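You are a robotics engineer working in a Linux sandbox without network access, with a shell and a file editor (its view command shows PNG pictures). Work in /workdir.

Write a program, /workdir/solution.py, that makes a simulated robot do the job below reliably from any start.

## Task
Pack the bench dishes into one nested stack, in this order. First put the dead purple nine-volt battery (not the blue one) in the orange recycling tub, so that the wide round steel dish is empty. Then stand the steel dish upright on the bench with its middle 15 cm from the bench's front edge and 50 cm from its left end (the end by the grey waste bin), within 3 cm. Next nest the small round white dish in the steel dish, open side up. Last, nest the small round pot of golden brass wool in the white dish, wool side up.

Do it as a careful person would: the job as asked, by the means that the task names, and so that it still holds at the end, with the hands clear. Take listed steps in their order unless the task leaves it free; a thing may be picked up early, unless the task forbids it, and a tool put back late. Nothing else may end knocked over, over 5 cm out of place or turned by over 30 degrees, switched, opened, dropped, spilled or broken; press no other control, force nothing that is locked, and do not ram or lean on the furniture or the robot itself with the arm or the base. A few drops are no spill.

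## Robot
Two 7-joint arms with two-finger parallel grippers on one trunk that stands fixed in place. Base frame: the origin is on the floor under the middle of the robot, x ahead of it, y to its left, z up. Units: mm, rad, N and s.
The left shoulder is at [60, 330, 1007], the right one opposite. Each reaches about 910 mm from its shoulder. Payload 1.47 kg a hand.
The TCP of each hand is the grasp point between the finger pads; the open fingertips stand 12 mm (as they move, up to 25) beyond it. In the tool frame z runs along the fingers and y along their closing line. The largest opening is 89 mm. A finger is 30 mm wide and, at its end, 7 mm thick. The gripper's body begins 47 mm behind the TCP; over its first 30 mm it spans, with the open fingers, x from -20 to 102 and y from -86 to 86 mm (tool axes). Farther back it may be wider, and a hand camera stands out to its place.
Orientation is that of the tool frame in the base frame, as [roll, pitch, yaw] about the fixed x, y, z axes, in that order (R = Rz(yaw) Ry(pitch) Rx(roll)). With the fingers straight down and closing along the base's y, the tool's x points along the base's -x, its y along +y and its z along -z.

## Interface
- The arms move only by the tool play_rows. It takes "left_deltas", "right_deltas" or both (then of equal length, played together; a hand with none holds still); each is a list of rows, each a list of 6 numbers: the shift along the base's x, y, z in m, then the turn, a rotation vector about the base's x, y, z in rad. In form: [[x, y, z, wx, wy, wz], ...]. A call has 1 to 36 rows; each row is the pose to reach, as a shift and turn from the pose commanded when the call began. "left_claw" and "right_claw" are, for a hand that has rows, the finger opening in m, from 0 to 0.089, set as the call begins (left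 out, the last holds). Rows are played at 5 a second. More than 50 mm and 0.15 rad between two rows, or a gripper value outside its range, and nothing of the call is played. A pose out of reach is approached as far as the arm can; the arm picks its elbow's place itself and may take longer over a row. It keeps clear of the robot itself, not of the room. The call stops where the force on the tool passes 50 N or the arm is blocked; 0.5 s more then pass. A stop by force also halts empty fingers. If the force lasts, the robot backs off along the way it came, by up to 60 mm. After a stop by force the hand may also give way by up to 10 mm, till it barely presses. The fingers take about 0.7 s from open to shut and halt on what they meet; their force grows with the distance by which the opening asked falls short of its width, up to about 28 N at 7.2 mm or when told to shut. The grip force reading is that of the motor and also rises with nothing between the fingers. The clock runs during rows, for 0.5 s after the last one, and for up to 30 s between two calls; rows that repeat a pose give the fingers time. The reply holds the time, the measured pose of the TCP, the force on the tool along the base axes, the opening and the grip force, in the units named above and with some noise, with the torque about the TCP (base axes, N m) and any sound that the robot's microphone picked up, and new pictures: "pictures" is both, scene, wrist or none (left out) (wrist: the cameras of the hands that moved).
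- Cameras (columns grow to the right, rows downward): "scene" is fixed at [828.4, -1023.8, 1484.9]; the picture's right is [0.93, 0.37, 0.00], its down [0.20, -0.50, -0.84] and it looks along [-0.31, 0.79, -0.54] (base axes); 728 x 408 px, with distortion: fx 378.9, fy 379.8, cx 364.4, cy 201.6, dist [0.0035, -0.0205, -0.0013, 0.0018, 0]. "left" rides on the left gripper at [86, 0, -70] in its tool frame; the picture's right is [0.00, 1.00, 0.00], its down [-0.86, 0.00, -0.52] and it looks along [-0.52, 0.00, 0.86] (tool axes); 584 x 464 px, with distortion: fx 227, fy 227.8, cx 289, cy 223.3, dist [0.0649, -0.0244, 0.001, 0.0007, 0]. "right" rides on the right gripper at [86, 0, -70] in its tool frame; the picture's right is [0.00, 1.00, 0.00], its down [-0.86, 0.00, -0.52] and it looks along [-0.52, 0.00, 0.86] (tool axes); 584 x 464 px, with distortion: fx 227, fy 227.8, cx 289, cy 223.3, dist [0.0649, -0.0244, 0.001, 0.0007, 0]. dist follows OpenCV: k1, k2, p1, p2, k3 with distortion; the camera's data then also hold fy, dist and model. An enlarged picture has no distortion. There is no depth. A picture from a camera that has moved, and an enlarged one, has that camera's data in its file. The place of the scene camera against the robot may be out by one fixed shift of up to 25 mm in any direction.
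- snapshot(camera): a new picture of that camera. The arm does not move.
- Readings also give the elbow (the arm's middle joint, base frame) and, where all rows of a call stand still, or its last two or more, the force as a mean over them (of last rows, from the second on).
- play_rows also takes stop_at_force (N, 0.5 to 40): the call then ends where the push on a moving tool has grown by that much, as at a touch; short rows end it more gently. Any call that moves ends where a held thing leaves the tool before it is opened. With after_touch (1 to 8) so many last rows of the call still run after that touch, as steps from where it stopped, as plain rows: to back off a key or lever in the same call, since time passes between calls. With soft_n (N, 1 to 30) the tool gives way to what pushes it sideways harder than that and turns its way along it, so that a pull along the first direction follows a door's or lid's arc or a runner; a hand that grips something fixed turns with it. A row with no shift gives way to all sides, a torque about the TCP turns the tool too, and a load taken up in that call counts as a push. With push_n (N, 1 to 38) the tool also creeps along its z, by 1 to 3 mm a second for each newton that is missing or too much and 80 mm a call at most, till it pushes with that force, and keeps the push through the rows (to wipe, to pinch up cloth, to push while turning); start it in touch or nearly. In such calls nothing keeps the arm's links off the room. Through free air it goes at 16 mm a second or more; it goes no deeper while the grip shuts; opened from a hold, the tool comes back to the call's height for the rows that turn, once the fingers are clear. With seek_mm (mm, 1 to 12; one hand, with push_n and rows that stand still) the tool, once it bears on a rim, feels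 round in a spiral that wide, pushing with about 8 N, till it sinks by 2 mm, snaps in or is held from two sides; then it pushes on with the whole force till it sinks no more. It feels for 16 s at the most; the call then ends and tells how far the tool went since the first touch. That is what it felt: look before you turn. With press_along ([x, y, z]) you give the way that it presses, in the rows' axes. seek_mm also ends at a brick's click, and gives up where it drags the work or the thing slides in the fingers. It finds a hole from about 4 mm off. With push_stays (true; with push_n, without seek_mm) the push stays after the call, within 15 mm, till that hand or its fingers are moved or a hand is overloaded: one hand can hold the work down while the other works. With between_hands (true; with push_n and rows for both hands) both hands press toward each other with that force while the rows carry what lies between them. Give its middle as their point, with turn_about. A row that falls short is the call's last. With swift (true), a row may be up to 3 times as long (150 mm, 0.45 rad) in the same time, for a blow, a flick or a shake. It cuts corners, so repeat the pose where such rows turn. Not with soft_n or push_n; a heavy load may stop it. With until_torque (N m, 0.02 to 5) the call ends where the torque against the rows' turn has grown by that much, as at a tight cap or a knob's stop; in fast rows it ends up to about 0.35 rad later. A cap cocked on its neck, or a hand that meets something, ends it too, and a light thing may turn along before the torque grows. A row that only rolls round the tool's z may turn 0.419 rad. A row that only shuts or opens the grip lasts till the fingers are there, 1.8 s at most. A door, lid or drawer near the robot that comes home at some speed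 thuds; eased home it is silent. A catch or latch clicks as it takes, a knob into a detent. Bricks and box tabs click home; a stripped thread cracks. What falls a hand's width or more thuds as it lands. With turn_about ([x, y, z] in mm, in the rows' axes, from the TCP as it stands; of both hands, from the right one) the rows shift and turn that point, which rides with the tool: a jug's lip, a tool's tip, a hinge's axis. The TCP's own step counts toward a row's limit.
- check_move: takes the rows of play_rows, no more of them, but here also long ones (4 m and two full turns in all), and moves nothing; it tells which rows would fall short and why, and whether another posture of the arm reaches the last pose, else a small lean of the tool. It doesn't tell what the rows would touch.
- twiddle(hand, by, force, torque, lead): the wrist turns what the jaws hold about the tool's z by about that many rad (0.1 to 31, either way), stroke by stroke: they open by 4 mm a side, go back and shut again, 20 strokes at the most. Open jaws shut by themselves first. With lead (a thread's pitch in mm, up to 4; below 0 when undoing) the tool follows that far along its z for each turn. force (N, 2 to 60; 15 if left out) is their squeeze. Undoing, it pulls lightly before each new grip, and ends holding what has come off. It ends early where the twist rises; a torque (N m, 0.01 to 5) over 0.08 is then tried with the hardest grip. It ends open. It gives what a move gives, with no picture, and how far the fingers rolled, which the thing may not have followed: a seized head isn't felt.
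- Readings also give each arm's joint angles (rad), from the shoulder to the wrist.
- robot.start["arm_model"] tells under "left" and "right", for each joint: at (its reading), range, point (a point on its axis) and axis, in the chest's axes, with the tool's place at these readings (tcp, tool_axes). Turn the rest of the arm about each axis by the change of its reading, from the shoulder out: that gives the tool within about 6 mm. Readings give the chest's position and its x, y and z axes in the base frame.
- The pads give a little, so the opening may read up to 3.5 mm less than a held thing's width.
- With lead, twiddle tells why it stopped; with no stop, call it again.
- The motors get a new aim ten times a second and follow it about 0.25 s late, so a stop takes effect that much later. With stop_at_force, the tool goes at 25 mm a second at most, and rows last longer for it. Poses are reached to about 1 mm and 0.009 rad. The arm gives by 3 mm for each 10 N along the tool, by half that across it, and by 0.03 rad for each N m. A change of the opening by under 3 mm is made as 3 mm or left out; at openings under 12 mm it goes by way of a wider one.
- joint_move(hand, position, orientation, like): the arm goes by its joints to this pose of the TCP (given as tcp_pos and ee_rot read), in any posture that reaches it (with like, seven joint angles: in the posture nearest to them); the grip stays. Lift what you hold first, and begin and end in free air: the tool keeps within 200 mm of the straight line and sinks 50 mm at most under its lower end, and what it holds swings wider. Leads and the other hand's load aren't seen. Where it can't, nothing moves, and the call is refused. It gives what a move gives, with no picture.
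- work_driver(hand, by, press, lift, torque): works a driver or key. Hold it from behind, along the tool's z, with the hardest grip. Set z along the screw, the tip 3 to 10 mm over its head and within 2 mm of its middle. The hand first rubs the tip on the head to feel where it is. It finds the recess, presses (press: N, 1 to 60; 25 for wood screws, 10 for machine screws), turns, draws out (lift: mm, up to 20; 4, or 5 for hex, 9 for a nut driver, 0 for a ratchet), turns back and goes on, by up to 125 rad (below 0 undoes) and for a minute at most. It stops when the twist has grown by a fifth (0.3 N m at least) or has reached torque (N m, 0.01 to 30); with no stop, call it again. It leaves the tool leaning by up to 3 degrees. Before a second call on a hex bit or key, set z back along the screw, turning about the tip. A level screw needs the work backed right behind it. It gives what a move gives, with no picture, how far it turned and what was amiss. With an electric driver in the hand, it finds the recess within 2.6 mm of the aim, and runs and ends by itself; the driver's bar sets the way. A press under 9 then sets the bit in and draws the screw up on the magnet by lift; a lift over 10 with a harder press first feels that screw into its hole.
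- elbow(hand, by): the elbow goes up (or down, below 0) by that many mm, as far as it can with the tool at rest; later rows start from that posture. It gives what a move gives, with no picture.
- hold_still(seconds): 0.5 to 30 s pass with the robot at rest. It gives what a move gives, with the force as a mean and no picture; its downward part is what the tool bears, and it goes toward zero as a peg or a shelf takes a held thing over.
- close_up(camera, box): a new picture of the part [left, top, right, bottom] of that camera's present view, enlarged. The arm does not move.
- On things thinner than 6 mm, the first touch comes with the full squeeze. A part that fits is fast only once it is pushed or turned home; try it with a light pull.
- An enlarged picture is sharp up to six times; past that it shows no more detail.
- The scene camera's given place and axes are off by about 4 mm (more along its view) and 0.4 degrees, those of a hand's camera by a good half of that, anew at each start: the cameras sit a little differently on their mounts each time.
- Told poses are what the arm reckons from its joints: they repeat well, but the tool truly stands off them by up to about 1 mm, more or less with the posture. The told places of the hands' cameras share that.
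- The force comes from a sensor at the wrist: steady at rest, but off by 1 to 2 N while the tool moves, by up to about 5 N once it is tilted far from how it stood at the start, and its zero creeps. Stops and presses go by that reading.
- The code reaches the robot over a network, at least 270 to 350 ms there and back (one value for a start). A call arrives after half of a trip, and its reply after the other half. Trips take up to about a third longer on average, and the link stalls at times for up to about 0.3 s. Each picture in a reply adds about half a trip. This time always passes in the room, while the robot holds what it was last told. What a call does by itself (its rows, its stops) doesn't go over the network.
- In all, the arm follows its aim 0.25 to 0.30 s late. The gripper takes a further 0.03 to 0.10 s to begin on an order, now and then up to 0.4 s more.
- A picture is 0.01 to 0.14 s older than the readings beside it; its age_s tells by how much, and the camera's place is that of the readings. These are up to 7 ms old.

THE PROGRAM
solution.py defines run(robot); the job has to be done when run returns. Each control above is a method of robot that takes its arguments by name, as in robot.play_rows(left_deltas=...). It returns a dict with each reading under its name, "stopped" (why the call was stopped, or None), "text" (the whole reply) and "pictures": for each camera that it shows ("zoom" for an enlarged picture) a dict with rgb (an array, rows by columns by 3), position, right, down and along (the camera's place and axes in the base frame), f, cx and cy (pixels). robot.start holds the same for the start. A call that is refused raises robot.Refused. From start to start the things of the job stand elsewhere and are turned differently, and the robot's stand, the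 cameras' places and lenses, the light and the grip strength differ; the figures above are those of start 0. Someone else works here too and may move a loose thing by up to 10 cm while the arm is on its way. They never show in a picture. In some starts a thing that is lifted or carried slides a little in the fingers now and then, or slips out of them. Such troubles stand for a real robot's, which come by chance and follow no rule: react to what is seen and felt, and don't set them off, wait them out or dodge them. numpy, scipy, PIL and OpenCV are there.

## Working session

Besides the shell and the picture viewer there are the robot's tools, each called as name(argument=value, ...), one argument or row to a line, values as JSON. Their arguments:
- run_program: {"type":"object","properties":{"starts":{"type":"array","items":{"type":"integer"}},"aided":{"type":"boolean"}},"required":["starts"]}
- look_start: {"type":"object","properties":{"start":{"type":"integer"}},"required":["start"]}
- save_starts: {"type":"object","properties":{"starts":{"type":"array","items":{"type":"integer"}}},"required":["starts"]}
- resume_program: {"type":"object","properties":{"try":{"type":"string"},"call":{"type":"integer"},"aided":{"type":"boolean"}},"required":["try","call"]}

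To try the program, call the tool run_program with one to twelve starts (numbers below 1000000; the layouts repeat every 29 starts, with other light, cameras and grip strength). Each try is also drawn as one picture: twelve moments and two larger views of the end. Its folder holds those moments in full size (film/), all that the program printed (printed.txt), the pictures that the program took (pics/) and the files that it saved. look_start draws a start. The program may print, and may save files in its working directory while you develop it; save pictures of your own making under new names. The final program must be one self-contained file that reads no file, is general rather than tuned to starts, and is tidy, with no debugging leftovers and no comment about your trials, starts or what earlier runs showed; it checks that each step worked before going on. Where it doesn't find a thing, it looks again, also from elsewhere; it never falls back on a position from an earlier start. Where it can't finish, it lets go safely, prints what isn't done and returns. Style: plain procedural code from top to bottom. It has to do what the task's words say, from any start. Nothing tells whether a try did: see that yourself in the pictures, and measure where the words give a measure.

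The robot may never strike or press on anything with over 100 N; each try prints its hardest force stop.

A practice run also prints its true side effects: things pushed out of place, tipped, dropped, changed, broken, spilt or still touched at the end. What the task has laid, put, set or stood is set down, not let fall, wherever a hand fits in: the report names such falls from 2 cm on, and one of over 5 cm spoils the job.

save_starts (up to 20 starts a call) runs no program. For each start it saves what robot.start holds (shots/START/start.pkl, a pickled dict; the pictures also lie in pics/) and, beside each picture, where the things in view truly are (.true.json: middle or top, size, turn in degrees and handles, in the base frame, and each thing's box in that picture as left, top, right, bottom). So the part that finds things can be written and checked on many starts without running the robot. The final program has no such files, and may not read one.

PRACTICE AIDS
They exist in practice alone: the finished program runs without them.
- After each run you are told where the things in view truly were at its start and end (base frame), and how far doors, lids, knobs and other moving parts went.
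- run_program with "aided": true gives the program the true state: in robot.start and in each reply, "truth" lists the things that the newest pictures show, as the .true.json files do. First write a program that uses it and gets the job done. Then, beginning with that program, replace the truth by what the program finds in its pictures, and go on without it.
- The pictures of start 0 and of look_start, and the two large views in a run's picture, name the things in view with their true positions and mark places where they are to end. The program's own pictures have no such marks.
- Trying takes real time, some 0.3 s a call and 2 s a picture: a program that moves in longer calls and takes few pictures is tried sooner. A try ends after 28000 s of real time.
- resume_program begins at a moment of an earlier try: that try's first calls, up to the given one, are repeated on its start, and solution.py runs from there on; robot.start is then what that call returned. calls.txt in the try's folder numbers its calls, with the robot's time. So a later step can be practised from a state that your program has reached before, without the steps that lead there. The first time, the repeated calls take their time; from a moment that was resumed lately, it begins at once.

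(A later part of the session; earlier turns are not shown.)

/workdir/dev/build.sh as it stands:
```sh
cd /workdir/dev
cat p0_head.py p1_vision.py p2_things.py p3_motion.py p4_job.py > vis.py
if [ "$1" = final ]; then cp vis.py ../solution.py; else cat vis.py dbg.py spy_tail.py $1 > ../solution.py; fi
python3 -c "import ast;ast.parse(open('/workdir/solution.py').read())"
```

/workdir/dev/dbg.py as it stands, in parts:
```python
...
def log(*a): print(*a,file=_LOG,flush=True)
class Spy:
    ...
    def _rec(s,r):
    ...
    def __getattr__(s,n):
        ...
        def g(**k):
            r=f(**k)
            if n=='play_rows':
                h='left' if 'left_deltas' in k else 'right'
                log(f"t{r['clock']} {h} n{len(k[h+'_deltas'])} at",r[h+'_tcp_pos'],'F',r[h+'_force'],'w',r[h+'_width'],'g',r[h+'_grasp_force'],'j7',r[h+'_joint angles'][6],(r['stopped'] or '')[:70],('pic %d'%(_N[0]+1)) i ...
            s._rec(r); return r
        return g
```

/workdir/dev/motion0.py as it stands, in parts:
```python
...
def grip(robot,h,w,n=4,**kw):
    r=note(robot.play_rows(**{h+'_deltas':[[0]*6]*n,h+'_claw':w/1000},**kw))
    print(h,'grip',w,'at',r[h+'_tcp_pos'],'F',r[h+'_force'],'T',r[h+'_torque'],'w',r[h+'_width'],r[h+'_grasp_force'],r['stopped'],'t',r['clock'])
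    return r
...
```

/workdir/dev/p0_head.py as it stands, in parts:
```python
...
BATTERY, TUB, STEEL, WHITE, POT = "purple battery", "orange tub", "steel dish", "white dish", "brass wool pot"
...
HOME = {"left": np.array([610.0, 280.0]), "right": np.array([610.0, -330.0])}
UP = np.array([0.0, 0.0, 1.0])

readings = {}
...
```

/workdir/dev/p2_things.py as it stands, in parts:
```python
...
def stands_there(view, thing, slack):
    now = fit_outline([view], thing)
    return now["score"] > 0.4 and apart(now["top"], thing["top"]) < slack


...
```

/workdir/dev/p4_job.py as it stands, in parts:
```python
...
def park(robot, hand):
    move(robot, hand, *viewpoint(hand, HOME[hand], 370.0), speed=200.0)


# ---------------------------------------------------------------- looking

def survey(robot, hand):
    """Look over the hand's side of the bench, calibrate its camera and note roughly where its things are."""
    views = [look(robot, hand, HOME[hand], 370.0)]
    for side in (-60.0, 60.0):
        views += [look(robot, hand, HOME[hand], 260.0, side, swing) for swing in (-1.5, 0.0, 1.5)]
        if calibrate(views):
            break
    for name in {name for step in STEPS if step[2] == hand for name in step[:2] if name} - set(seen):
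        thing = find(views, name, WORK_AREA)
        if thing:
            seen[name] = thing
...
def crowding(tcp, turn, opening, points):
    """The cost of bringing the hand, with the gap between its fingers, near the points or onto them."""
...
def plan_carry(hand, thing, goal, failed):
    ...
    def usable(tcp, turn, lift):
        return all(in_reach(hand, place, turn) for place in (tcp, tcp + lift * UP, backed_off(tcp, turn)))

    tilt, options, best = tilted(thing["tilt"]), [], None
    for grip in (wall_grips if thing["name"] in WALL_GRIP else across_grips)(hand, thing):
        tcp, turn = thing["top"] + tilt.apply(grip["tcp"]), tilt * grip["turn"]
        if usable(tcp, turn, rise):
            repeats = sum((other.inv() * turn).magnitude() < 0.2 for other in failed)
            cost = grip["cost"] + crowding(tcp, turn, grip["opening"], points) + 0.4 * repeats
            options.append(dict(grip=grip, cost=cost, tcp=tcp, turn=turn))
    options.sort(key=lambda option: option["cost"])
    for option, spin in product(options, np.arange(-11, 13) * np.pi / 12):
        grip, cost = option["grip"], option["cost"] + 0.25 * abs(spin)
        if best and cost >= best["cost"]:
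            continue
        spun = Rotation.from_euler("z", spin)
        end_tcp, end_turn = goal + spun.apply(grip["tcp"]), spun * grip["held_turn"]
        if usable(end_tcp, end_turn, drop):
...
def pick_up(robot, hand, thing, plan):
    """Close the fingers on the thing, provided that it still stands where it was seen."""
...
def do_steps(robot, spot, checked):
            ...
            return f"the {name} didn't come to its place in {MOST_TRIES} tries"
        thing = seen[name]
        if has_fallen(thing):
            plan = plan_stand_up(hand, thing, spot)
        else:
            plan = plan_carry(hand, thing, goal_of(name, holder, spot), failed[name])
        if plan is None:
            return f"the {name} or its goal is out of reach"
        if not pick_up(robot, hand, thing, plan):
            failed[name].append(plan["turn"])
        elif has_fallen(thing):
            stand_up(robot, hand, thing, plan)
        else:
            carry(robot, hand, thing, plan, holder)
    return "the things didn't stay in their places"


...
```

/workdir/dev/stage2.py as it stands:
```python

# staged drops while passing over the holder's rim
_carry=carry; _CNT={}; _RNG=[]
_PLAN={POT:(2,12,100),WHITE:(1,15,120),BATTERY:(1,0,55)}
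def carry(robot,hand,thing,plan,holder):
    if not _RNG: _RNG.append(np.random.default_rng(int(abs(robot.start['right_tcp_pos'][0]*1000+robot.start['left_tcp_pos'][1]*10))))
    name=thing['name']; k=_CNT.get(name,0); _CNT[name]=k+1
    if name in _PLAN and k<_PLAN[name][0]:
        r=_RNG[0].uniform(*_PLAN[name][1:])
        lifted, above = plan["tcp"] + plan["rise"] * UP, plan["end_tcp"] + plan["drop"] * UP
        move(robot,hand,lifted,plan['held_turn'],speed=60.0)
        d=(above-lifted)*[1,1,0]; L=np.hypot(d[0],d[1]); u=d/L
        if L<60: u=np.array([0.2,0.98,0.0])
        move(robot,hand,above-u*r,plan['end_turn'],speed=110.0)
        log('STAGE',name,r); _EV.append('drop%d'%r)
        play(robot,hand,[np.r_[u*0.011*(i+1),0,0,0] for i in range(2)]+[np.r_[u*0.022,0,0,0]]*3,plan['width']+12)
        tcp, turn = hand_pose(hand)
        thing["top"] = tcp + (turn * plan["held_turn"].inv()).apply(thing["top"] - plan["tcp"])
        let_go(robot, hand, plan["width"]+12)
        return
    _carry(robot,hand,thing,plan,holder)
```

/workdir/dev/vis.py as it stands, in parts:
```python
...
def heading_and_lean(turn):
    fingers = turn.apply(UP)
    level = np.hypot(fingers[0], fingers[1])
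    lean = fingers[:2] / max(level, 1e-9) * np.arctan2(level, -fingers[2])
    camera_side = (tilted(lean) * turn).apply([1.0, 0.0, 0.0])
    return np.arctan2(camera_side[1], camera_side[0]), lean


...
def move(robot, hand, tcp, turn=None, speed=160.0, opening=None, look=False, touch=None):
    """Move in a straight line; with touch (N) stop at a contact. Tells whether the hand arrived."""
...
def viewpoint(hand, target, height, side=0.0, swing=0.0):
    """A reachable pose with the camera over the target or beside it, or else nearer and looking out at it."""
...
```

```bash
cd /workdir/dev && python3 - <<'E'
s=open('p4_job.py').read()
s=s.replace('''    move(robot, hand, *viewpoint(hand, HOME[hand], 370.0), speed=200.0)

''','''    move(robot, hand, *viewpoint(hand, HOME[hand], 370.0), speed=200.0)


def unwind(robot, hand):
    """If the shoulder has wound round toward its limit, bring the arm back to its usual posture, high over the bench."""
    if abs(readings[hand + "_joint angles"][0]) < 1.8:
        return
    park(robot, hand)
    try:
        readings.update(robot.joint_move(hand=hand, position=list(readings[hand + "_tcp_pos"]),
                                         orientation=list(readings[hand + "_ee_rot"]), like=USUAL_POSTURE), pictures={})
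    except robot.Refused:
        print(f"The {hand} arm goes on in the posture that it has.")

''',1)
s=s.replace('''        if not pick_up(robot, hand, thing, plan):
''','''        unwind(robot, hand)
        if not pick_up(robot, hand, thing, plan):
''')
s=s.replace('''            cost = grip["cost"] + crowding(tcp, turn, grip["opening"], points) + 0.4 * repeats
''','''            flatness = max(0.0, np.linalg.norm(heading_and_lean(turn)[1]) - 0.6)
            cost = grip["cost"] + crowding(tcp, turn, grip["opening"], points) + 0.4 * repeats + 6.0 * flatness
''')
open('p4_job.py','w').write(s)
s=open('p0_head.py').read()
s=s.replace('''UP = np.array([0.0, 0.0, 1.0])
''','''USUAL_POSTURE = [0.0, -0.2, 0.0, 1.7, 0.0, 1.3, 0.0]
UP = np.array([0.0, 0.0, 1.0])
''')
open('p0_head.py','w').write(s)
s=open('p2_things.py').read()
s=s.replace('return now["score"] > 0.4 and','return now["score"] > (0.28 if thing["name"] == BATTERY else 0.4) and')
open('p2_things.py','w').write(s)
s=open('dbg.py').read()
s=s.replace("            s._rec(r); return r","            if n=='joint_move': log('JOINT',r['clock'],r[k['hand']+'_joint angles'],r[k['hand']+'_tcp_pos'],r['stopped'])\n            s._rec(r); return r")
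open('dbg.py','w').write(s)
E
sh build.sh stage2.py; grep -h "stands_there.*purple" ../runs/01[1-7]_*/log.txt | sed 's/.*\] h\(..\) s\([0-9.]*\).*/\2/' | sort | uniq -c | head -30
```

```text
      1 0.33
      1 0.38
      1 0.39
      1 0.46
      1 0.47
      1 0.58
      1 0.61
      1 0.62
      2 0.64
      2 0.65
      1 0.67
      3 0.69
      2 0.71
      5 0.72
      7 0.74
      1 0.75
      1 0.76
      2 0.78
      5 0.79
      3 0.81
      3 0.82
      3 0.83
      3 0.85
      3 0.86
      4 0.88
      5 0.89
      1 0.92
      5 0.93
      2 0.94
      1 0.96
```

run_program(
  starts=[72,73,70,75,76,77,78,79],
  aided=true,
)

```text
start 72: the program ran to its end; ended at 407 s after 137 calls; force stops 0; side effects: none; picture: runs/018_start72/film.png
truly, at the start (base frame, mm): nine volt battery middle [640.0, 210.0, 938.0], turned -90.0 degrees; battery recycling tub middle [604.0, 470.0, 930.0], turned 175.0 degrees; parts dish middle [640.0, 210.0, 921.0], turned -90.0 degrees; bare bench front top [640.0, -70.0, 900.0], turned -90.0 degrees; oil dish middle [618.0, -134.0, 916.0], turned 171.0 degrees; brass wool pot middle [717.0, -463.0, 913.0], turned 157.0 degrees
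truly, at the end (base frame, mm): nine volt battery middle [619.0, 447.0, 913.0], turned 86.0 degrees; battery recycling tub middle [609.0, 466.0, 930.0], turned 175.0 degrees; parts dish middle [645.0, 22.0, 921.0], turned -90.0 degrees; bare bench front top [640.0, -70.0, 900.0], turned -90.0 degrees; oil dish middle [642.0, 22.0, 930.0], turned 180.0 degrees; brass wool pot middle [644.0, 23.0, 934.0], turned -168.0 degrees; grimy bridge cover middle [825.0, 250.0, 908.0], turned -78.0 degrees; solder spool middle [820.0, -280.0, 917.0], turned -150.0 degrees; spare pickup middle [830.0, 150.0, 908.0], turned -82.0 degrees; wiring block middle [830.0, -185.0, 916.0], turned -90.0 degrees; nine volt battery middle [810.0, 85.0, 924.0], turned -90.0 degrees; iron cord middle [855.0, -479.0, 906.0]; rusty screw middle [901.0, 315.0, 903.0], turned -90.0 degrees; grimy knob middle [900.0, 220.0, 910.0], turned -90.0 degrees
truly, parts that move: cleaner start button slides from 0 (shut) to 3 (open) mm: -0 at the start, -0 to -0 on the way, -0 at the end; heat dial turns from 0 (shut) to 240 (open) degrees: 0 at the start, 0 to 0 on the way, 0 at the end; soldering station switch turns from -22 (shut) to 22 (open) degrees: -22 at the start, -22 to -22 on the way, -22 at the end; meter dial turns from 0 (shut) to 100 (open) degrees: 0 at the start, 0 to 0 on the way, 0 at the end
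Done: the battery is in the tub, and the three dishes stand nested on their spot.
pur+ drop30 ste+ whi+ drop46 whi+ bra- bra+ drop36 bra+ drop98 bra+ bra+ bra+ t=406 pics 77

start 73: the program ran to its end; ended at 638 s after 200 calls; force stops 0; side effects: none; picture: runs/018_start73/film.png
truly, at the start (base frame, mm): nine volt battery middle [540.0, 160.0, 938.0], turned -90.0 degrees; battery recycling tub middle [519.0, 396.0, 930.0], turned 41.0 degrees; parts dish middle [540.0, 160.0, 921.0], turned -90.0 degrees; bare bench front top [540.0, -120.0, 900.0], turned -90.0 degrees; oil dish middle [492.0, -205.0, 916.0], turned 53.0 degrees; brass wool pot middle [621.0, -524.0, 913.0], turned 24.0 degrees
truly, at the end (base frame, mm): battery recycling tub middle [458.0, 385.0, 930.0], turned 39.0 degrees; parts dish middle [546.0, -26.0, 921.0], turned -90.0 degrees; bare bench front top [540.0, -120.0, 900.0], turned -90.0 degrees; oil dish middle [543.0, -25.0, 930.0], turned 57.0 degrees; brass wool pot middle [544.0, -25.0, 934.0], turned -155.0 degrees; solder spool middle [720.0, -330.0, 917.0], turned -150.0 degrees; grimy bridge cover middle [725.0, 200.0, 908.0], turned -78.0 degrees; wiring block middle [730.0, -235.0, 916.0], turned -90.0 degrees; rusty screw middle [801.0, 265.0, 903.0], turned -90.0 degrees; spare pickup middle [730.0, 100.0, 908.0], turned -82.0 degrees; rusty screw middle [810.0, 253.0, 903.0], turned -70.0 degrees; grimy knob middle [800.0, 170.0, 910.0], turned -90.0 degrees; black probe lead middle [755.0, -152.0, 903.0]; nine volt battery middle [710.0, 35.0, 924.0], turned -90.0 degrees; iron cord middle [755.0, -529.0, 906.0]; soldering iron middle [919.0, -418.0, 943.0], turned -90.0 degrees
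truly, parts that move: cleaner start button slides from 0 (shut) to 3 (open) mm: -0 at the start, -0 to -0 on the way, -0 at the end; ultrasonic cleaner lid turns from 0 (shut) to 98 (open) degrees: -0 at the start, -0 to -0 on the way, -0 at the end; heat dial turns from 0 (shut) to 240 (open) degrees: 0 at the start, 0 to 0 on the way, 0 at the end; soldering station switch turns from -22 (shut) to 22 (open) degrees: -22 at the start, -22 to -22 on the way, -22 at the end; meter dial turns from 0 (shut) to 100 (open) degrees: 0 at the start, 0 to 0 on the way, 0 at the end
Done: the battery is in the tub, and the three dishes stand nested on their spot.
pur+ drop53 pur+ pur+ ste+ whi+ drop84 whi+ bra+ drop61 bra+ bra+ drop70 upt+ bra+ t=637 pics 114

start 70: the program ran to its end; ended at 442 s after 150 calls; force stops 0; side effects: none; picture: runs/018_start70/film.png
truly, at the start (base frame, mm): nine volt battery middle [540.0, 160.0, 938.0], turned -90.0 degrees; battery recycling tub middle [645.0, 309.0, 930.0], turned -172.0 degrees; parts dish middle [540.0, 160.0, 921.0], turned -90.0 degrees; bare bench front top [540.0, -120.0, 900.0], turned -90.0 degrees; oil dish middle [499.0, -186.0, 916.0], turned 99.0 degrees; brass wool pot middle [515.0, -499.0, 913.0], turned 146.0 degrees; nine volt battery middle [710.0, 35.0, 924.0], turned -90.0 degrees; grimy bridge cover middle [725.0, 200.0, 908.0], turned -78.0 degrees; spare pickup middle [730.0, 100.0, 908.0], turned -82.0 degrees
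truly, at the end (base frame, mm): nine volt battery middle [638.0, 301.0, 913.0], turned 175.0 degrees; battery recycling tub middle [646.0, 306.0, 930.0], turned -170.0 degrees; parts dish middle [548.0, -29.0, 921.0], turned -85.0 degrees; bare bench front top [540.0, -120.0, 900.0], turned -90.0 degrees; oil dish middle [548.0, -31.0, 930.0], turned 82.0 degrees; brass wool pot middle [548.0, -31.0, 934.0], turned -83.0 degrees; solder spool middle [720.0, -330.0, 917.0], turned -150.0 degrees; grimy bridge cover middle [725.0, 200.0, 908.0], turned -78.0 degrees; wiring block middle [730.0, -235.0, 916.0], turned -90.0 degrees; spare pickup middle [730.0, 100.0, 908.0], turned -82.0 degrees; grimy knob middle [800.0, 170.0, 910.0], turned -90.0 degrees; black probe lead middle [755.0, -152.0, 903.0]; nine volt battery middle [710.0, 35.0, 924.0], turned -90.0 degrees; iron cord middle [755.0, -529.0, 906.0]; soldering iron middle [919.0, -418.0, 943.0], turned -90.0 degrees; red probe lead middle [753.0, -56.0, 903.0]
truly, parts that move: cleaner start button slides from 0 (shut) to 3 (open) mm: -0 at the start, -0 to -0 on the way, -0 at the end; ultrasonic cleaner lid turns from 0 (shut) to 98 (open) degrees: -0 at the start, -0 to -0 on the way, -0 at the end; heat dial turns from 0 (shut) to 240 (open) degrees: 0 at the start, 0 to 0 on the way, 0 at the end; soldering station switch turns from -22 (shut) to 22 (open) degrees: -22 at the start, -22 to -22 on the way, -22 at the end
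Done: the battery is in the tub, and the three dishes stand nested on their spot.
pur+ drop39 ste- ste+ ste+ whi+ drop82 whi+ bra+ drop33 bra+ drop67 upt+ bra+ t=441 pics 81

start 75: the program ran to its end; ended at 400 s after 134 calls; force stops 0; side effects: none; picture: runs/018_start75/film.png
truly, at the start (base frame, mm): nine volt battery middle [540.0, 110.0, 938.0], turned -90.0 degrees; battery recycling tub middle [511.0, 249.0, 930.0], turned 2.0 degrees; parts dish middle [540.0, 110.0, 921.0], turned -90.0 degrees; bare bench front top [540.0, -170.0, 900.0], turned -90.0 degrees; oil dish middle [520.0, -271.0, 916.0], turned 64.0 degrees; brass wool pot middle [508.0, -432.0, 913.0], turned -42.0 degrees
truly, at the end (base frame, mm): nine volt battery middle [513.0, 223.0, 928.0], turned -90.0 degrees; battery recycling tub middle [512.0, 223.0, 930.0], turned 2.0 degrees; parts dish middle [546.0, -79.0, 921.0], turned -90.0 degrees; bare bench front top [540.0, -170.0, 900.0], turned -90.0 degrees; oil dish middle [540.0, -93.0, 930.0], turned 59.0 degrees; brass wool pot middle [541.0, -92.0, 934.0], turned -148.0 degrees; solder spool middle [720.0, -380.0, 917.0], turned -150.0 degrees; wiring block middle [730.0, -285.0, 916.0], turned -90.0 degrees; grimy bridge cover middle [725.0, 150.0, 908.0], turned -78.0 degrees; black probe lead middle [755.0, -202.0, 903.0]; rusty screw middle [801.0, 215.0, 903.0], turned -90.0 degrees; rusty screw middle [810.0, 203.0, 903.0], turned -70.0 degrees; spare pickup middle [730.0, 50.0, 908.0], turned -82.0 degrees; grimy knob middle [800.0, 120.0, 910.0], turned -90.0 degrees; red probe lead middle [753.0, -106.0, 903.0]; iron cord middle [755.0, -579.0, 906.0]
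truly, parts that move: cleaner start button slides from 0 (shut) to 3 (open) mm: -0 at the start, -0 to -0 on the way, -0 at the end; heat dial turns from 0 (shut) to 240 (open) degrees: 0 at the start, 0 to 0 on the way, 0 at the end
Done: the battery is in the tub, and the three dishes stand nested on their spot.
pur+ drop2 ste+ whi+ drop34 bra+ drop86 upt+ bra+ drop75 upt+ bra+ t=400 pics 65

start 76: the program ran to its end; ended at 329 s after 103 calls; force stops 0; side effects: none; picture: runs/018_start76/film.png
truly, at the start (base frame, mm): nine volt battery middle [540.0, 160.0, 938.0], turned -90.0 degrees; battery recycling tub middle [583.0, 316.0, 930.0], turned 76.0 degrees; parts dish middle [540.0, 160.0, 921.0], turned -90.0 degrees; bare bench front top [540.0, -120.0, 900.0], turned -90.0 degrees; oil dish middle [515.0, -220.0, 916.0], turned 85.0 degrees; brass wool pot middle [501.0, -549.0, 913.0], turned -32.0 degrees
truly, at the end (base frame, mm): battery recycling tub middle [582.0, 316.0, 930.0], turned 77.0 degrees; parts dish middle [548.0, -27.0, 921.0], turned -95.0 degrees; bare bench front top [540.0, -120.0, 900.0], turned -90.0 degrees; oil dish middle [546.0, -28.0, 930.0], turned 61.0 degrees; brass wool pot middle [543.0, -27.0, 934.0], turned -25.0 degrees; solder spool middle [720.0, -330.0, 917.0], turned -150.0 degrees; grimy bridge cover middle [725.0, 200.0, 908.0], turned -78.0 degrees; wiring block middle [730.0, -235.0, 916.0], turned -90.0 degrees; rusty screw middle [801.0, 265.0, 903.0], turned -90.0 degrees; spare pickup middle [730.0, 100.0, 908.0], turned -82.0 degrees; rusty screw middle [810.0, 253.0, 903.0], turned -70.0 degrees; grimy knob middle [800.0, 170.0, 910.0], turned -90.0 degrees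; black probe lead middle [755.0, -152.0, 903.0]; nine volt battery middle [710.0, 35.0, 924.0], turned -90.0 degrees; iron cord middle [755.0, -529.0, 906.0]; soldering iron middle [919.0, -418.0, 943.0], turned -90.0 degrees
truly, parts that move: cleaner start button slides from 0 (shut) to 3 (open) mm: -0 at the start, -0 to -0 on the way, -0 at the end; ultrasonic cleaner lid turns from 0 (shut) to 98 (open) degrees: -0 at the start, -0 to -0 on the way, -0 at the end; heat dial turns from 0 (shut) to 240 (open) degrees: 0 at the start, 0 to 0 on the way, 0 at the end; soldering station switch turns from -22 (shut) to 22 (open) degrees: -22 at the start, -22 to -22 on the way, -22 at the end; meter dial turns from 0 (shut) to 100 (open) degrees: 0 at the start, 0 to 0 on the way, 0 at the end
Done: the battery is in the tub, and the three dishes stand nested on their spot.
pur+ drop18 ste- ste+ whi+ drop91 whi+ bra+ drop21 t=329 pics 63

start 77: the program ran to its end; ended at 434 s after 147 calls; force stops 0; side effects: none; picture: runs/018_start77/film.png
truly, at the start (base frame, mm): nine volt battery middle [640.0, 210.0, 938.0], turned -90.0 degrees; battery recycling tub middle [637.0, 448.0, 930.0], turned 161.0 degrees; parts dish middle [640.0, 210.0, 921.0], turned -90.0 degrees; bare bench front top [640.0, -70.0, 900.0], turned -90.0 degrees; oil dish middle [583.0, -170.0, 916.0], turned -92.0 degrees; brass wool pot middle [702.0, -173.0, 913.0], turned 165.0 degrees
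truly, at the end (base frame, mm): battery recycling tub middle [637.0, 448.0, 930.0], turned 161.0 degrees; parts dish middle [645.0, 20.0, 921.0], turned -90.0 degrees; bare bench front top [640.0, -70.0, 900.0], turned -90.0 degrees; oil dish middle [642.0, 19.0, 930.0], turned -140.0 degrees; brass wool pot middle [642.0, 20.0, 934.0], turned -66.0 degrees; grimy bridge cover middle [825.0, 250.0, 908.0], turned -78.0 degrees; solder spool middle [820.0, -280.0, 917.0], turned -150.0 degrees; spare pickup middle [830.0, 150.0, 908.0], turned -82.0 degrees; wiring block middle [830.0, -185.0, 916.0], turned -90.0 degrees; nine volt battery middle [810.0, 85.0, 924.0], turned -90.0 degrees; iron cord middle [855.0, -479.0, 906.0]; grimy knob middle [900.0, 220.0, 910.0], turned -90.0 degrees
truly, parts that move: cleaner start button slides from 0 (shut) to 3 (open) mm: -0 at the start, -0 to -0 on the way, -0 at the end; heat dial turns from 0 (shut) to 240 (open) degrees: 0 at the start, 0 to 0 on the way, 0 at the end; soldering station switch turns from -22 (shut) to 22 (open) degrees: -22 at the start, -22 to -22 on the way, -22 at the end; ultrasonic cleaner lid turns from 0 (shut) to 98 (open) degrees: -0 at the start, -0 to -0 on the way, -0 at the end; meter dial turns from 0 (shut) to 100 (open) degrees: 0 at the start, 0 to 0 on the way, 0 at the end
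Done: the battery is in the tub, and the three dishes stand nested on their spot.
pur+ drop9 ste- ste+ whi+ drop113 whi+ bra+ drop59 upt+ bra+ drop58 upt+ bra+ t=434 pics 73

start 78: the program ran to its end; ended at 480 s after 155 calls; force stops 0; side effects: none; picture: runs/018_start78/film.png
truly, at the start (base frame, mm): nine volt battery middle [540.0, 160.0, 938.0], turned -90.0 degrees; battery recycling tub middle [450.0, 326.0, 930.0], turned -126.0 degrees; parts dish middle [540.0, 160.0, 921.0], turned -90.0 degrees; bare bench front top [540.0, -120.0, 900.0], turned -90.0 degrees; oil dish middle [512.0, -202.0, 916.0], turned -141.0 degrees; brass wool pot middle [456.0, -422.0, 913.0], turned -52.0 degrees; nine volt battery middle [710.0, 35.0, 924.0], turned -90.0 degrees; spare pickup middle [730.0, 100.0, 908.0], turned -82.0 degrees
truly, at the end (base frame, mm): nine volt battery middle [452.0, 326.0, 928.0], turned -122.0 degrees; battery recycling tub middle [450.0, 326.0, 930.0], turned -126.0 degrees; parts dish middle [546.0, -29.0, 921.0], turned -90.0 degrees; bare bench front top [540.0, -120.0, 900.0], turned -90.0 degrees; oil dish middle [546.0, -31.0, 930.0], turned -155.0 degrees; brass wool pot middle [546.0, -31.0, 934.0], turned -58.0 degrees; solder spool middle [720.0, -330.0, 917.0], turned -150.0 degrees; grimy bridge cover middle [725.0, 200.0, 908.0], turned -78.0 degrees; wiring block middle [730.0, -235.0, 916.0], turned -90.0 degrees; spare pickup middle [730.0, 100.0, 908.0], turned -82.0 degrees; grimy knob middle [800.0, 170.0, 910.0], turned -90.0 degrees; black probe lead middle [755.0, -152.0, 903.0]; nine volt battery middle [710.0, 35.0, 924.0], turned -90.0 degrees; iron cord middle [755.0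, -529.0, 906.0]; soldering iron middle [919.0, -418.0, 943.0], turned -90.0 degrees; red probe lead middle [753.0, -56.0, 903.0]
truly, parts that move: cleaner start button slides from 0 (shut) to 3 (open) mm: -0 at the start, -0 to -0 on the way, -0 at the end; ultrasonic cleaner lid turns from 0 (shut) to 98 (open) degrees: -0 at the start, -0 to -0 on the way, -0 at the end; heat dial turns from 0 (shut) to 240 (open) degrees: 0 at the start, 0 to 0 on the way, 0 at the end; soldering station switch turns from -22 (shut) to 22 (open) degrees: -22 at the start, -22 to -22 on the way, -22 at the end; fume fan switch turns from -22 (shut) to 22 (open) degrees: -22 at the start, -22 to -22 on the way, -22 at the end; meter dial turns from 0 (shut) to 100 (open) degrees: 0 at the start, 0 to 0 on the way, 0 at the end
Done: the battery is in the tub, and the three dishes stand nested on their spot.
pur+ drop2 pur+ ste+ whi+ drop115 whi+ bra+ drop37 bra+ drop67 bra+ bra+ bra+ t=479 pics 89

start 79: the program ran to its end; ended at 496 s after 159 calls; force stops 0; side effects: none; picture: runs/018_start79/film.png
truly, at the start (base frame, mm): nine volt battery middle [590.0, 160.0, 938.0], turned -90.0 degrees; battery recycling tub middle [489.0, 396.0, 930.0], turned 66.0 degrees; parts dish middle [590.0, 160.0, 921.0], turned -90.0 degrees; bare bench front top [590.0, -120.0, 900.0], turned -90.0 degrees; oil dish middle [550.0, -183.0, 916.0], turned -83.0 degrees; brass wool pot middle [534.0, -426.0, 913.0], turned -25.0 degrees
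truly, at the end (base frame, mm): nine volt battery middle [488.0, 381.0, 913.0], turned -104.0 degrees; battery recycling tub middle [489.0, 395.0, 930.0], turned 66.0 degrees; parts dish middle [595.0, -29.0, 921.0], turned -90.0 degrees; bare bench front top [590.0, -120.0, 900.0], turned -90.0 degrees; oil dish middle [593.0, -31.0, 930.0], turned -116.0 degrees; brass wool pot middle [593.0, -31.0, 934.0], turned 38.0 degrees; solder spool middle [770.0, -330.0, 917.0], turned -150.0 degrees; grimy bridge cover middle [775.0, 200.0, 908.0], turned -78.0 degrees; wiring block middle [780.0, -235.0, 916.0], turned -90.0 degrees; spare pickup middle [780.0, 100.0, 908.0], turned -82.0 degrees; rusty screw middle [851.0, 265.0, 903.0], turned -90.0 degrees; rusty screw middle [860.0, 253.0, 903.0], turned -70.0 degrees; nine volt battery middle [760.0, 35.0, 924.0], turned -90.0 degrees; black probe lead middle [805.0, -152.0, 903.0]; grimy knob middle [850.0, 170.0, 910.0], turned -90.0 degrees; iron cord middle [805.0, -529.0, 906.0]
truly, parts that move: cleaner start button slides from 0 (shut) to 3 (open) mm: -0 at the start, -0 to -0 on the way, -0 at the end; heat dial turns from 0 (shut) to 240 (open) degrees: 0 at the start, 0 to 0 on the way, 0 at the end; soldering station switch turns from -22 (shut) to 22 (open) degrees: -22 at the start, -22 to -22 on the way, -22 at the end; meter dial turns from 0 (shut) to 100 (open) degrees: 0 at the start, 0 to 0 on the way, 0 at the end
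Done: the battery is in the tub, and the three dishes stand nested on their spot.
pur+ drop33 pur+ ste+ whi+ drop70 whi+ bra+ drop74 bra+ drop60 bra+ bra+ t=496 pics 95
```

```bash
cd /workdir/runs && grep -H JOINT 018_*/log.txt | cut -c1-160; for s in 73 75; do echo == tub $s; grep -B2 "true battery recyc" 018_start$s/log.txt | cut -c1-150 | tail -n +4 | head -16; done; for s in 70 76 77; do echo == ste- $s; awk '/steel dish., 2/{f=1} f' 018_start$s/log.txt | grep -B5 -m1 "pick_up False" | cut -c1-170; done
```

```text
018_start73/log.txt:JOINT 341.2 [0.031, -0.162, -0.03, 1.702, 0.002, 1.311, -0.01] [548.3, -329.9, 1178.1] None
018_start73/log.txt:JOINT 471.5 [-0.005, -0.166, 0.005, 1.71, -0.007, 1.3, -0.002] [548.6, -330.4, 1177.4] None
018_start79/log.txt:JOINT 461.2 [0.007, -0.164, -0.007, 1.705, 0.002, 1.307, 0.002] [548.2, -329.8, 1178.2] None
== tub 73
  ## plan_carry {'tcp': [571.7, 335.2, 933.9], 'turn': [-0.06, 0.0, -0.0], 'held_turn': [-0.06, 0.0, -0.0], 'width': 26.0, 'opening': 38.0, 'release':
t134.8 left n6 at [571.3, 335.9, 997.0] F [-0.1, 0.1, -0.2] w 37.7 g 0.0 j7 -0.068  pic 27
        true battery recycling tub [458.0, 385.0, 930.0] 39.0 0
== tub 75
t84.7 left n5 at [507.2, 266.4, 1033.0] F [0.1, 0.1, 0.2] w 29.6 g 0.1 j7 -1.438  
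        true nine volt battery [513.0, 223.0, 928.0] -90.0 0
        true battery recycling tub [512.0, 223.0, 930.0] 2.0 0
== ste- 70
t107.6 left n12 at [470.3, 183.8, 945.7] F [-0.3, -0.4, -0.1] w 33.6 g 0.1 j7 -1.487  
        true parts dish [604.0, 146.0, 921.0] -87.0 0
t109.7 left n4 at [470.3, 183.8, 945.8] F [-0.2, -0.1, -0.2] w 0.0 g 22.3 j7 -1.487  pic 20
t111.9 left n4 at [470.3, 183.8, 945.9] F [-0.2, -0.2, -0.2] w 34.0 g 0.1 j7 -1.487  
t114.2 left n7 at [455.8, 188.8, 995.4] F [0.0, -0.2, -0.3] w 34.0 g 0.0 j7 -1.473  
  ## pick_up False
== ste- 76
t106.5 left n12 at [472.2, 184.5, 945.4] F [0.4, 0.1, 0.3] w 34.5 g 0.0 j7 -1.56  
        true parts dish [556.0, 112.0, 921.0] -95.0 0
t108.6 left n4 at [472.2, 184.5, 945.5] F [0.4, 0.1, 0.3] w 0.0 g 20.3 j7 -1.56  pic 20
t110.9 left n4 at [472.2, 184.5, 945.5] F [0.3, 0.1, 0.2] w 33.9 g 0.0 j7 -1.56  
t113.2 left n7 at [456.7, 190.1, 995.7] F [0.3, -0.1, 0.3] w 33.9 g 0.0 j7 -1.557  
  ## pick_up False
== ste- 77
  ## find ('steel dish', 2, 'steel dish top [639.5 209.9 941. ] yaw 7 tilt [-0.  0.] h41 s0.92')
  ## plan_carry {'tcp': [568.2, 224.7, 945.4], 'turn': [-1.77, 0.29, -0.06], 'held_turn': [-1.77, 0.37, -0.08], 'width': 5.0, 'opening': 34.0, 'release': 24.0, 'cost': 0.
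t102.7 left n14 at [553.1, 227.9, 996.5] F [0.1, 0.3, 0.1] w 34.6 g 0.2 j7 -1.553  pic 19
        true parts dish [650.0, 266.0, 921.0] -89.0 0
  ## stands_there (False, 'steel dish top [639.5 209.9 941. ] yaw 7 tilt [-0.  0.] h41 s0.00', array([639.5, 209.9, 941. ]))
  ## pick_up False
```

```bash
cd /workdir/runs && for s in 72 78 79; do echo == $s; awk '/STAGE brass/{n++} n==2' 018_start$s/log.txt | grep "true brass\|pick_up\|lower\|has_moved\|plan_stand\|stopped in" | cut -c1-130 | head -32; done
```

```text
== 72
        true brass wool pot [633.0, -71.0, 934.0] 155.0 59
  ## plan_stand_up [([632.5, -76.1, 949.4], [-1.75, -0.02, -0.1]), ([599.9, -235.3, 936.7], [-0.75, 0.83, -0.77]), ([622.2, -256.2
  ## pick_up True
        true brass wool pot [633.0, -71.0, 979.0] 155.0 59
        true brass wool pot [614.0, -249.0, 948.0] -160.0 1
t325.6 right n15 at [605.5, -240.8, 931.0] F [0.4, 0.0, -1.2] w 63.2 g 28.1 j7 2.292 stopped in row 11 (right hand): the force on 
        true brass wool pot [614.0, -249.0, 913.0] -160.0 0
  ## lower (np.True_, np.float64(5.3))
        true brass wool pot [614.0, -248.0, 913.0] -160.0 0
  ## pick_up True
        true brass wool pot [614.0, -249.0, 978.0] -160.0 0
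t356.5 right n15 at [623.4, -138.1, 998.8] F [0.0, -0.3, 0.1] w 0.0 g 20.1 j7 0.143 stopped in row 6 (right hand): the held thing 
        true brass wool pot [610.0, -178.0, 913.0] -168.0 0
        true brass wool pot [610.0, -177.0, 913.0] -168.0 0
  ## pick_up True
        true brass wool pot [611.0, -178.0, 976.0] -167.0 1
        true brass wool pot [645.0, 24.0, 977.0] -168.0 0
  ## has_moved False
t390.3 right n19 at [642.0, 22.2, 958.1] F [0.4, -0.3, -1.3] w 63.9 g 27.0 j7 0.232 stopped in row 13 (right hand): the force on t
        true brass wool pot [646.0, 23.0, 936.0] -168.0 0
  ## lower (np.True_, np.float64(2.8))
        true brass wool pot [645.0, 23.0, 934.0] -168.0 0
        true brass wool pot [644.0, 23.0, 934.0] -168.0 0
== 78
        true brass wool pot [554.0, -143.0, 932.0] 161.0 90
        true brass wool pot [556.0, -144.0, 932.0] 161.0 90
  ## plan_stand_up [([551.1, -156.2, 941.6], [-1.9, 0.14, 0.42]), ([500.4, -286.6, 936.7], [-0.68, 0.88, -0.71]), ([524.2, -305.8,
        true brass wool pot [556.0, -144.0, 932.0] 161.0 90
  ## pick_up True
        true brass wool pot [556.0, -144.0, 977.0] 161.0 90
        true brass wool pot [515.0, -298.0, 953.0] -52.0 1
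t400.0 right n15 at [506.8, -290.9, 925.9] F [-0.2, -0.2, -0.7] w 63.7 g 27.2 j7 2.274 stopped in row 12 (right hand): the force o
        true brass wool pot [515.0, -297.0, 913.0] -52.0 0
  ## lower (np.True_, np.float64(0.2))
  ## pick_up True
t429.1 right n8 at [514.7, -297.4, 998.1] F [0.1, 0.3, -0.6] w 16.8 g 3.5 j7 0.829 stopped in row 8 (right hand): the held thing l
        true brass wool pot [518.0, -297.0, 913.0] -56.0 0
        true brass wool pot [518.0, -297.0, 913.0] -55.0 0
  ## pick_up True
        true brass wool pot [518.0, -298.0, 977.0] -55.0 0
        true brass wool pot [545.0, -30.0, 977.0] -57.0 0
  ## has_moved False
t463.6 right n19 at [545.5, -30.4, 957.8] F [0.4, 0.8, -0.2] w 63.7 g 27.3 j7 1.126 stopped in row 13 (right hand): the force on t
        true brass wool pot [545.0, -30.0, 936.0] -57.0 0
  ## lower (np.True_, np.float64(2.7))
        true brass wool pot [546.0, -31.0, 934.0] -58.0 0
== 79
        true brass wool pot [578.0, -123.0, 933.0] -21.0 54
  ## plan_stand_up [([576.5, -127.1, 949.4], [-1.81, -0.04, -0.16]), ([549.6, -288.6, 936.7], [-0.69, 0.87, -0.72]), ([573.2, -308
  ## pick_up True
        true brass wool pot [578.0, -123.0, 978.0] -21.0 54
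        true brass wool pot [564.0, -300.0, 953.0] 37.0 1
t437.4 right n15 at [555.7, -293.2, 926.8] F [0.1, -0.4, -1.6] w 63.7 g 27.5 j7 2.374 stopped in row 12 (right hand): the force on
        true brass wool pot [564.0, -300.0, 914.0] 37.0 1
  ## lower (np.True_, np.float64(1.1))
        true brass wool pot [564.0, -300.0, 913.0] 38.0 0
        true brass wool pot [564.0, -301.0, 913.0] 37.0 0
  ## pick_up True
        true brass wool pot [564.0, -301.0, 975.0] 37.0 0
        true brass wool pot [593.0, -31.0, 975.0] 37.0 0
  ## has_moved False
t479.7 right n18 at [593.3, -30.5, 957.6] F [0.2, 0.0, -1.1] w 63.9 g 28.0 j7 0.508 stopped in row 12 (right hand): the force on t
        true brass wool pot [593.0, -31.0, 935.0] 37.0 0
  ## lower (np.True_, np.float64(2.6))
        true brass wool pot [593.0, -31.0, 934.0] 38.0 0
```

```bash
cd /workdir/dev && cp p[0-4]*.py bak2/ && sh build.sh final && awk 'length>120{print FILENAME": "FNR": "length": "$0}' p[0-4]*.py; python3 -m pyflakes ../solution.py 2>&1 | head; python3 - <<'E'
import re
s=open('/workdir/solution.py').read()
for n in re.findall(r'^def (\w+)',s,re.M)+re.findall(r'^([A-Z_]+) =',s,re.M):
    if len(re.findall(r'\b'+n+r'\b',s))<2: print('unused',n)
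E
```

```text
p0_head.py: 26: 127: STANDS = {BATTERY: (2.0, 14.0, 60.0), TUB: (0.0,), STEEL: (0.0,), WHITE: (0.0, 14.0), POT: (0.0, 14.0, 21.0), UPTURNED: (0.0,)}
p0_head.py: 46: 121: # How far from its goal a dish that stands level may be: the steel one from its spot, the others on their holder's floor.
p1_vision.py: 95: 121:     marks = cv2.goodFeaturesToTrack(grain[0], 250, 0.002, 10, mask=(usable[0] & usable[1]).astype(np.uint8), blockSize=9)
p2_things.py: 67: 134:     return dict(posed(pose), support=support, score=support / max(shown_count, 30 * len(views)), sure=support > len(ring) or not free)
p2_things.py: 73: 124:     colour, shown = sample(view, thing["top"] + attitude(thing).apply(outline(thing["size"])[0])[:, None] * shares[:, None])
p2_things.py: 122: 122:         wool = (view["free"] > 0) & (rough > 0.025) & (cv2.blur(blue, (9, 9)) < -0.12) & (cv2.blur(bright, (9, 9)) < -0.1)
p2_things.py: 126: 121:             rays.append(np.linspace(*(on_plane(view, middle, (BENCH_Z + z) * UP)[0] for z in (POT_WIDTH / 2, 90.0)), 30))
p2_things.py: 149: 129:         leaning = likely(fit_outline(views, guess, free=True) for guess in starts + (wool_guesses(views) if name == POT else []))
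p4_job.py: 11: 121:     """If the shoulder has wound round toward its limit, bring the arm back to its usual posture, high over the bench."""
p4_job.py: 75: 122:                 reach = 55.0 if name in (TUB, BATTERY) or has_fallen(rough) else 140.0 if name == POT and misses else 90.0
p4_job.py: 149: 121:     """The best grip, the pose in which to set the thing down with its top at the goal, and the height to carry it at."""
python3.13: No module named pyflakes
unused run
```

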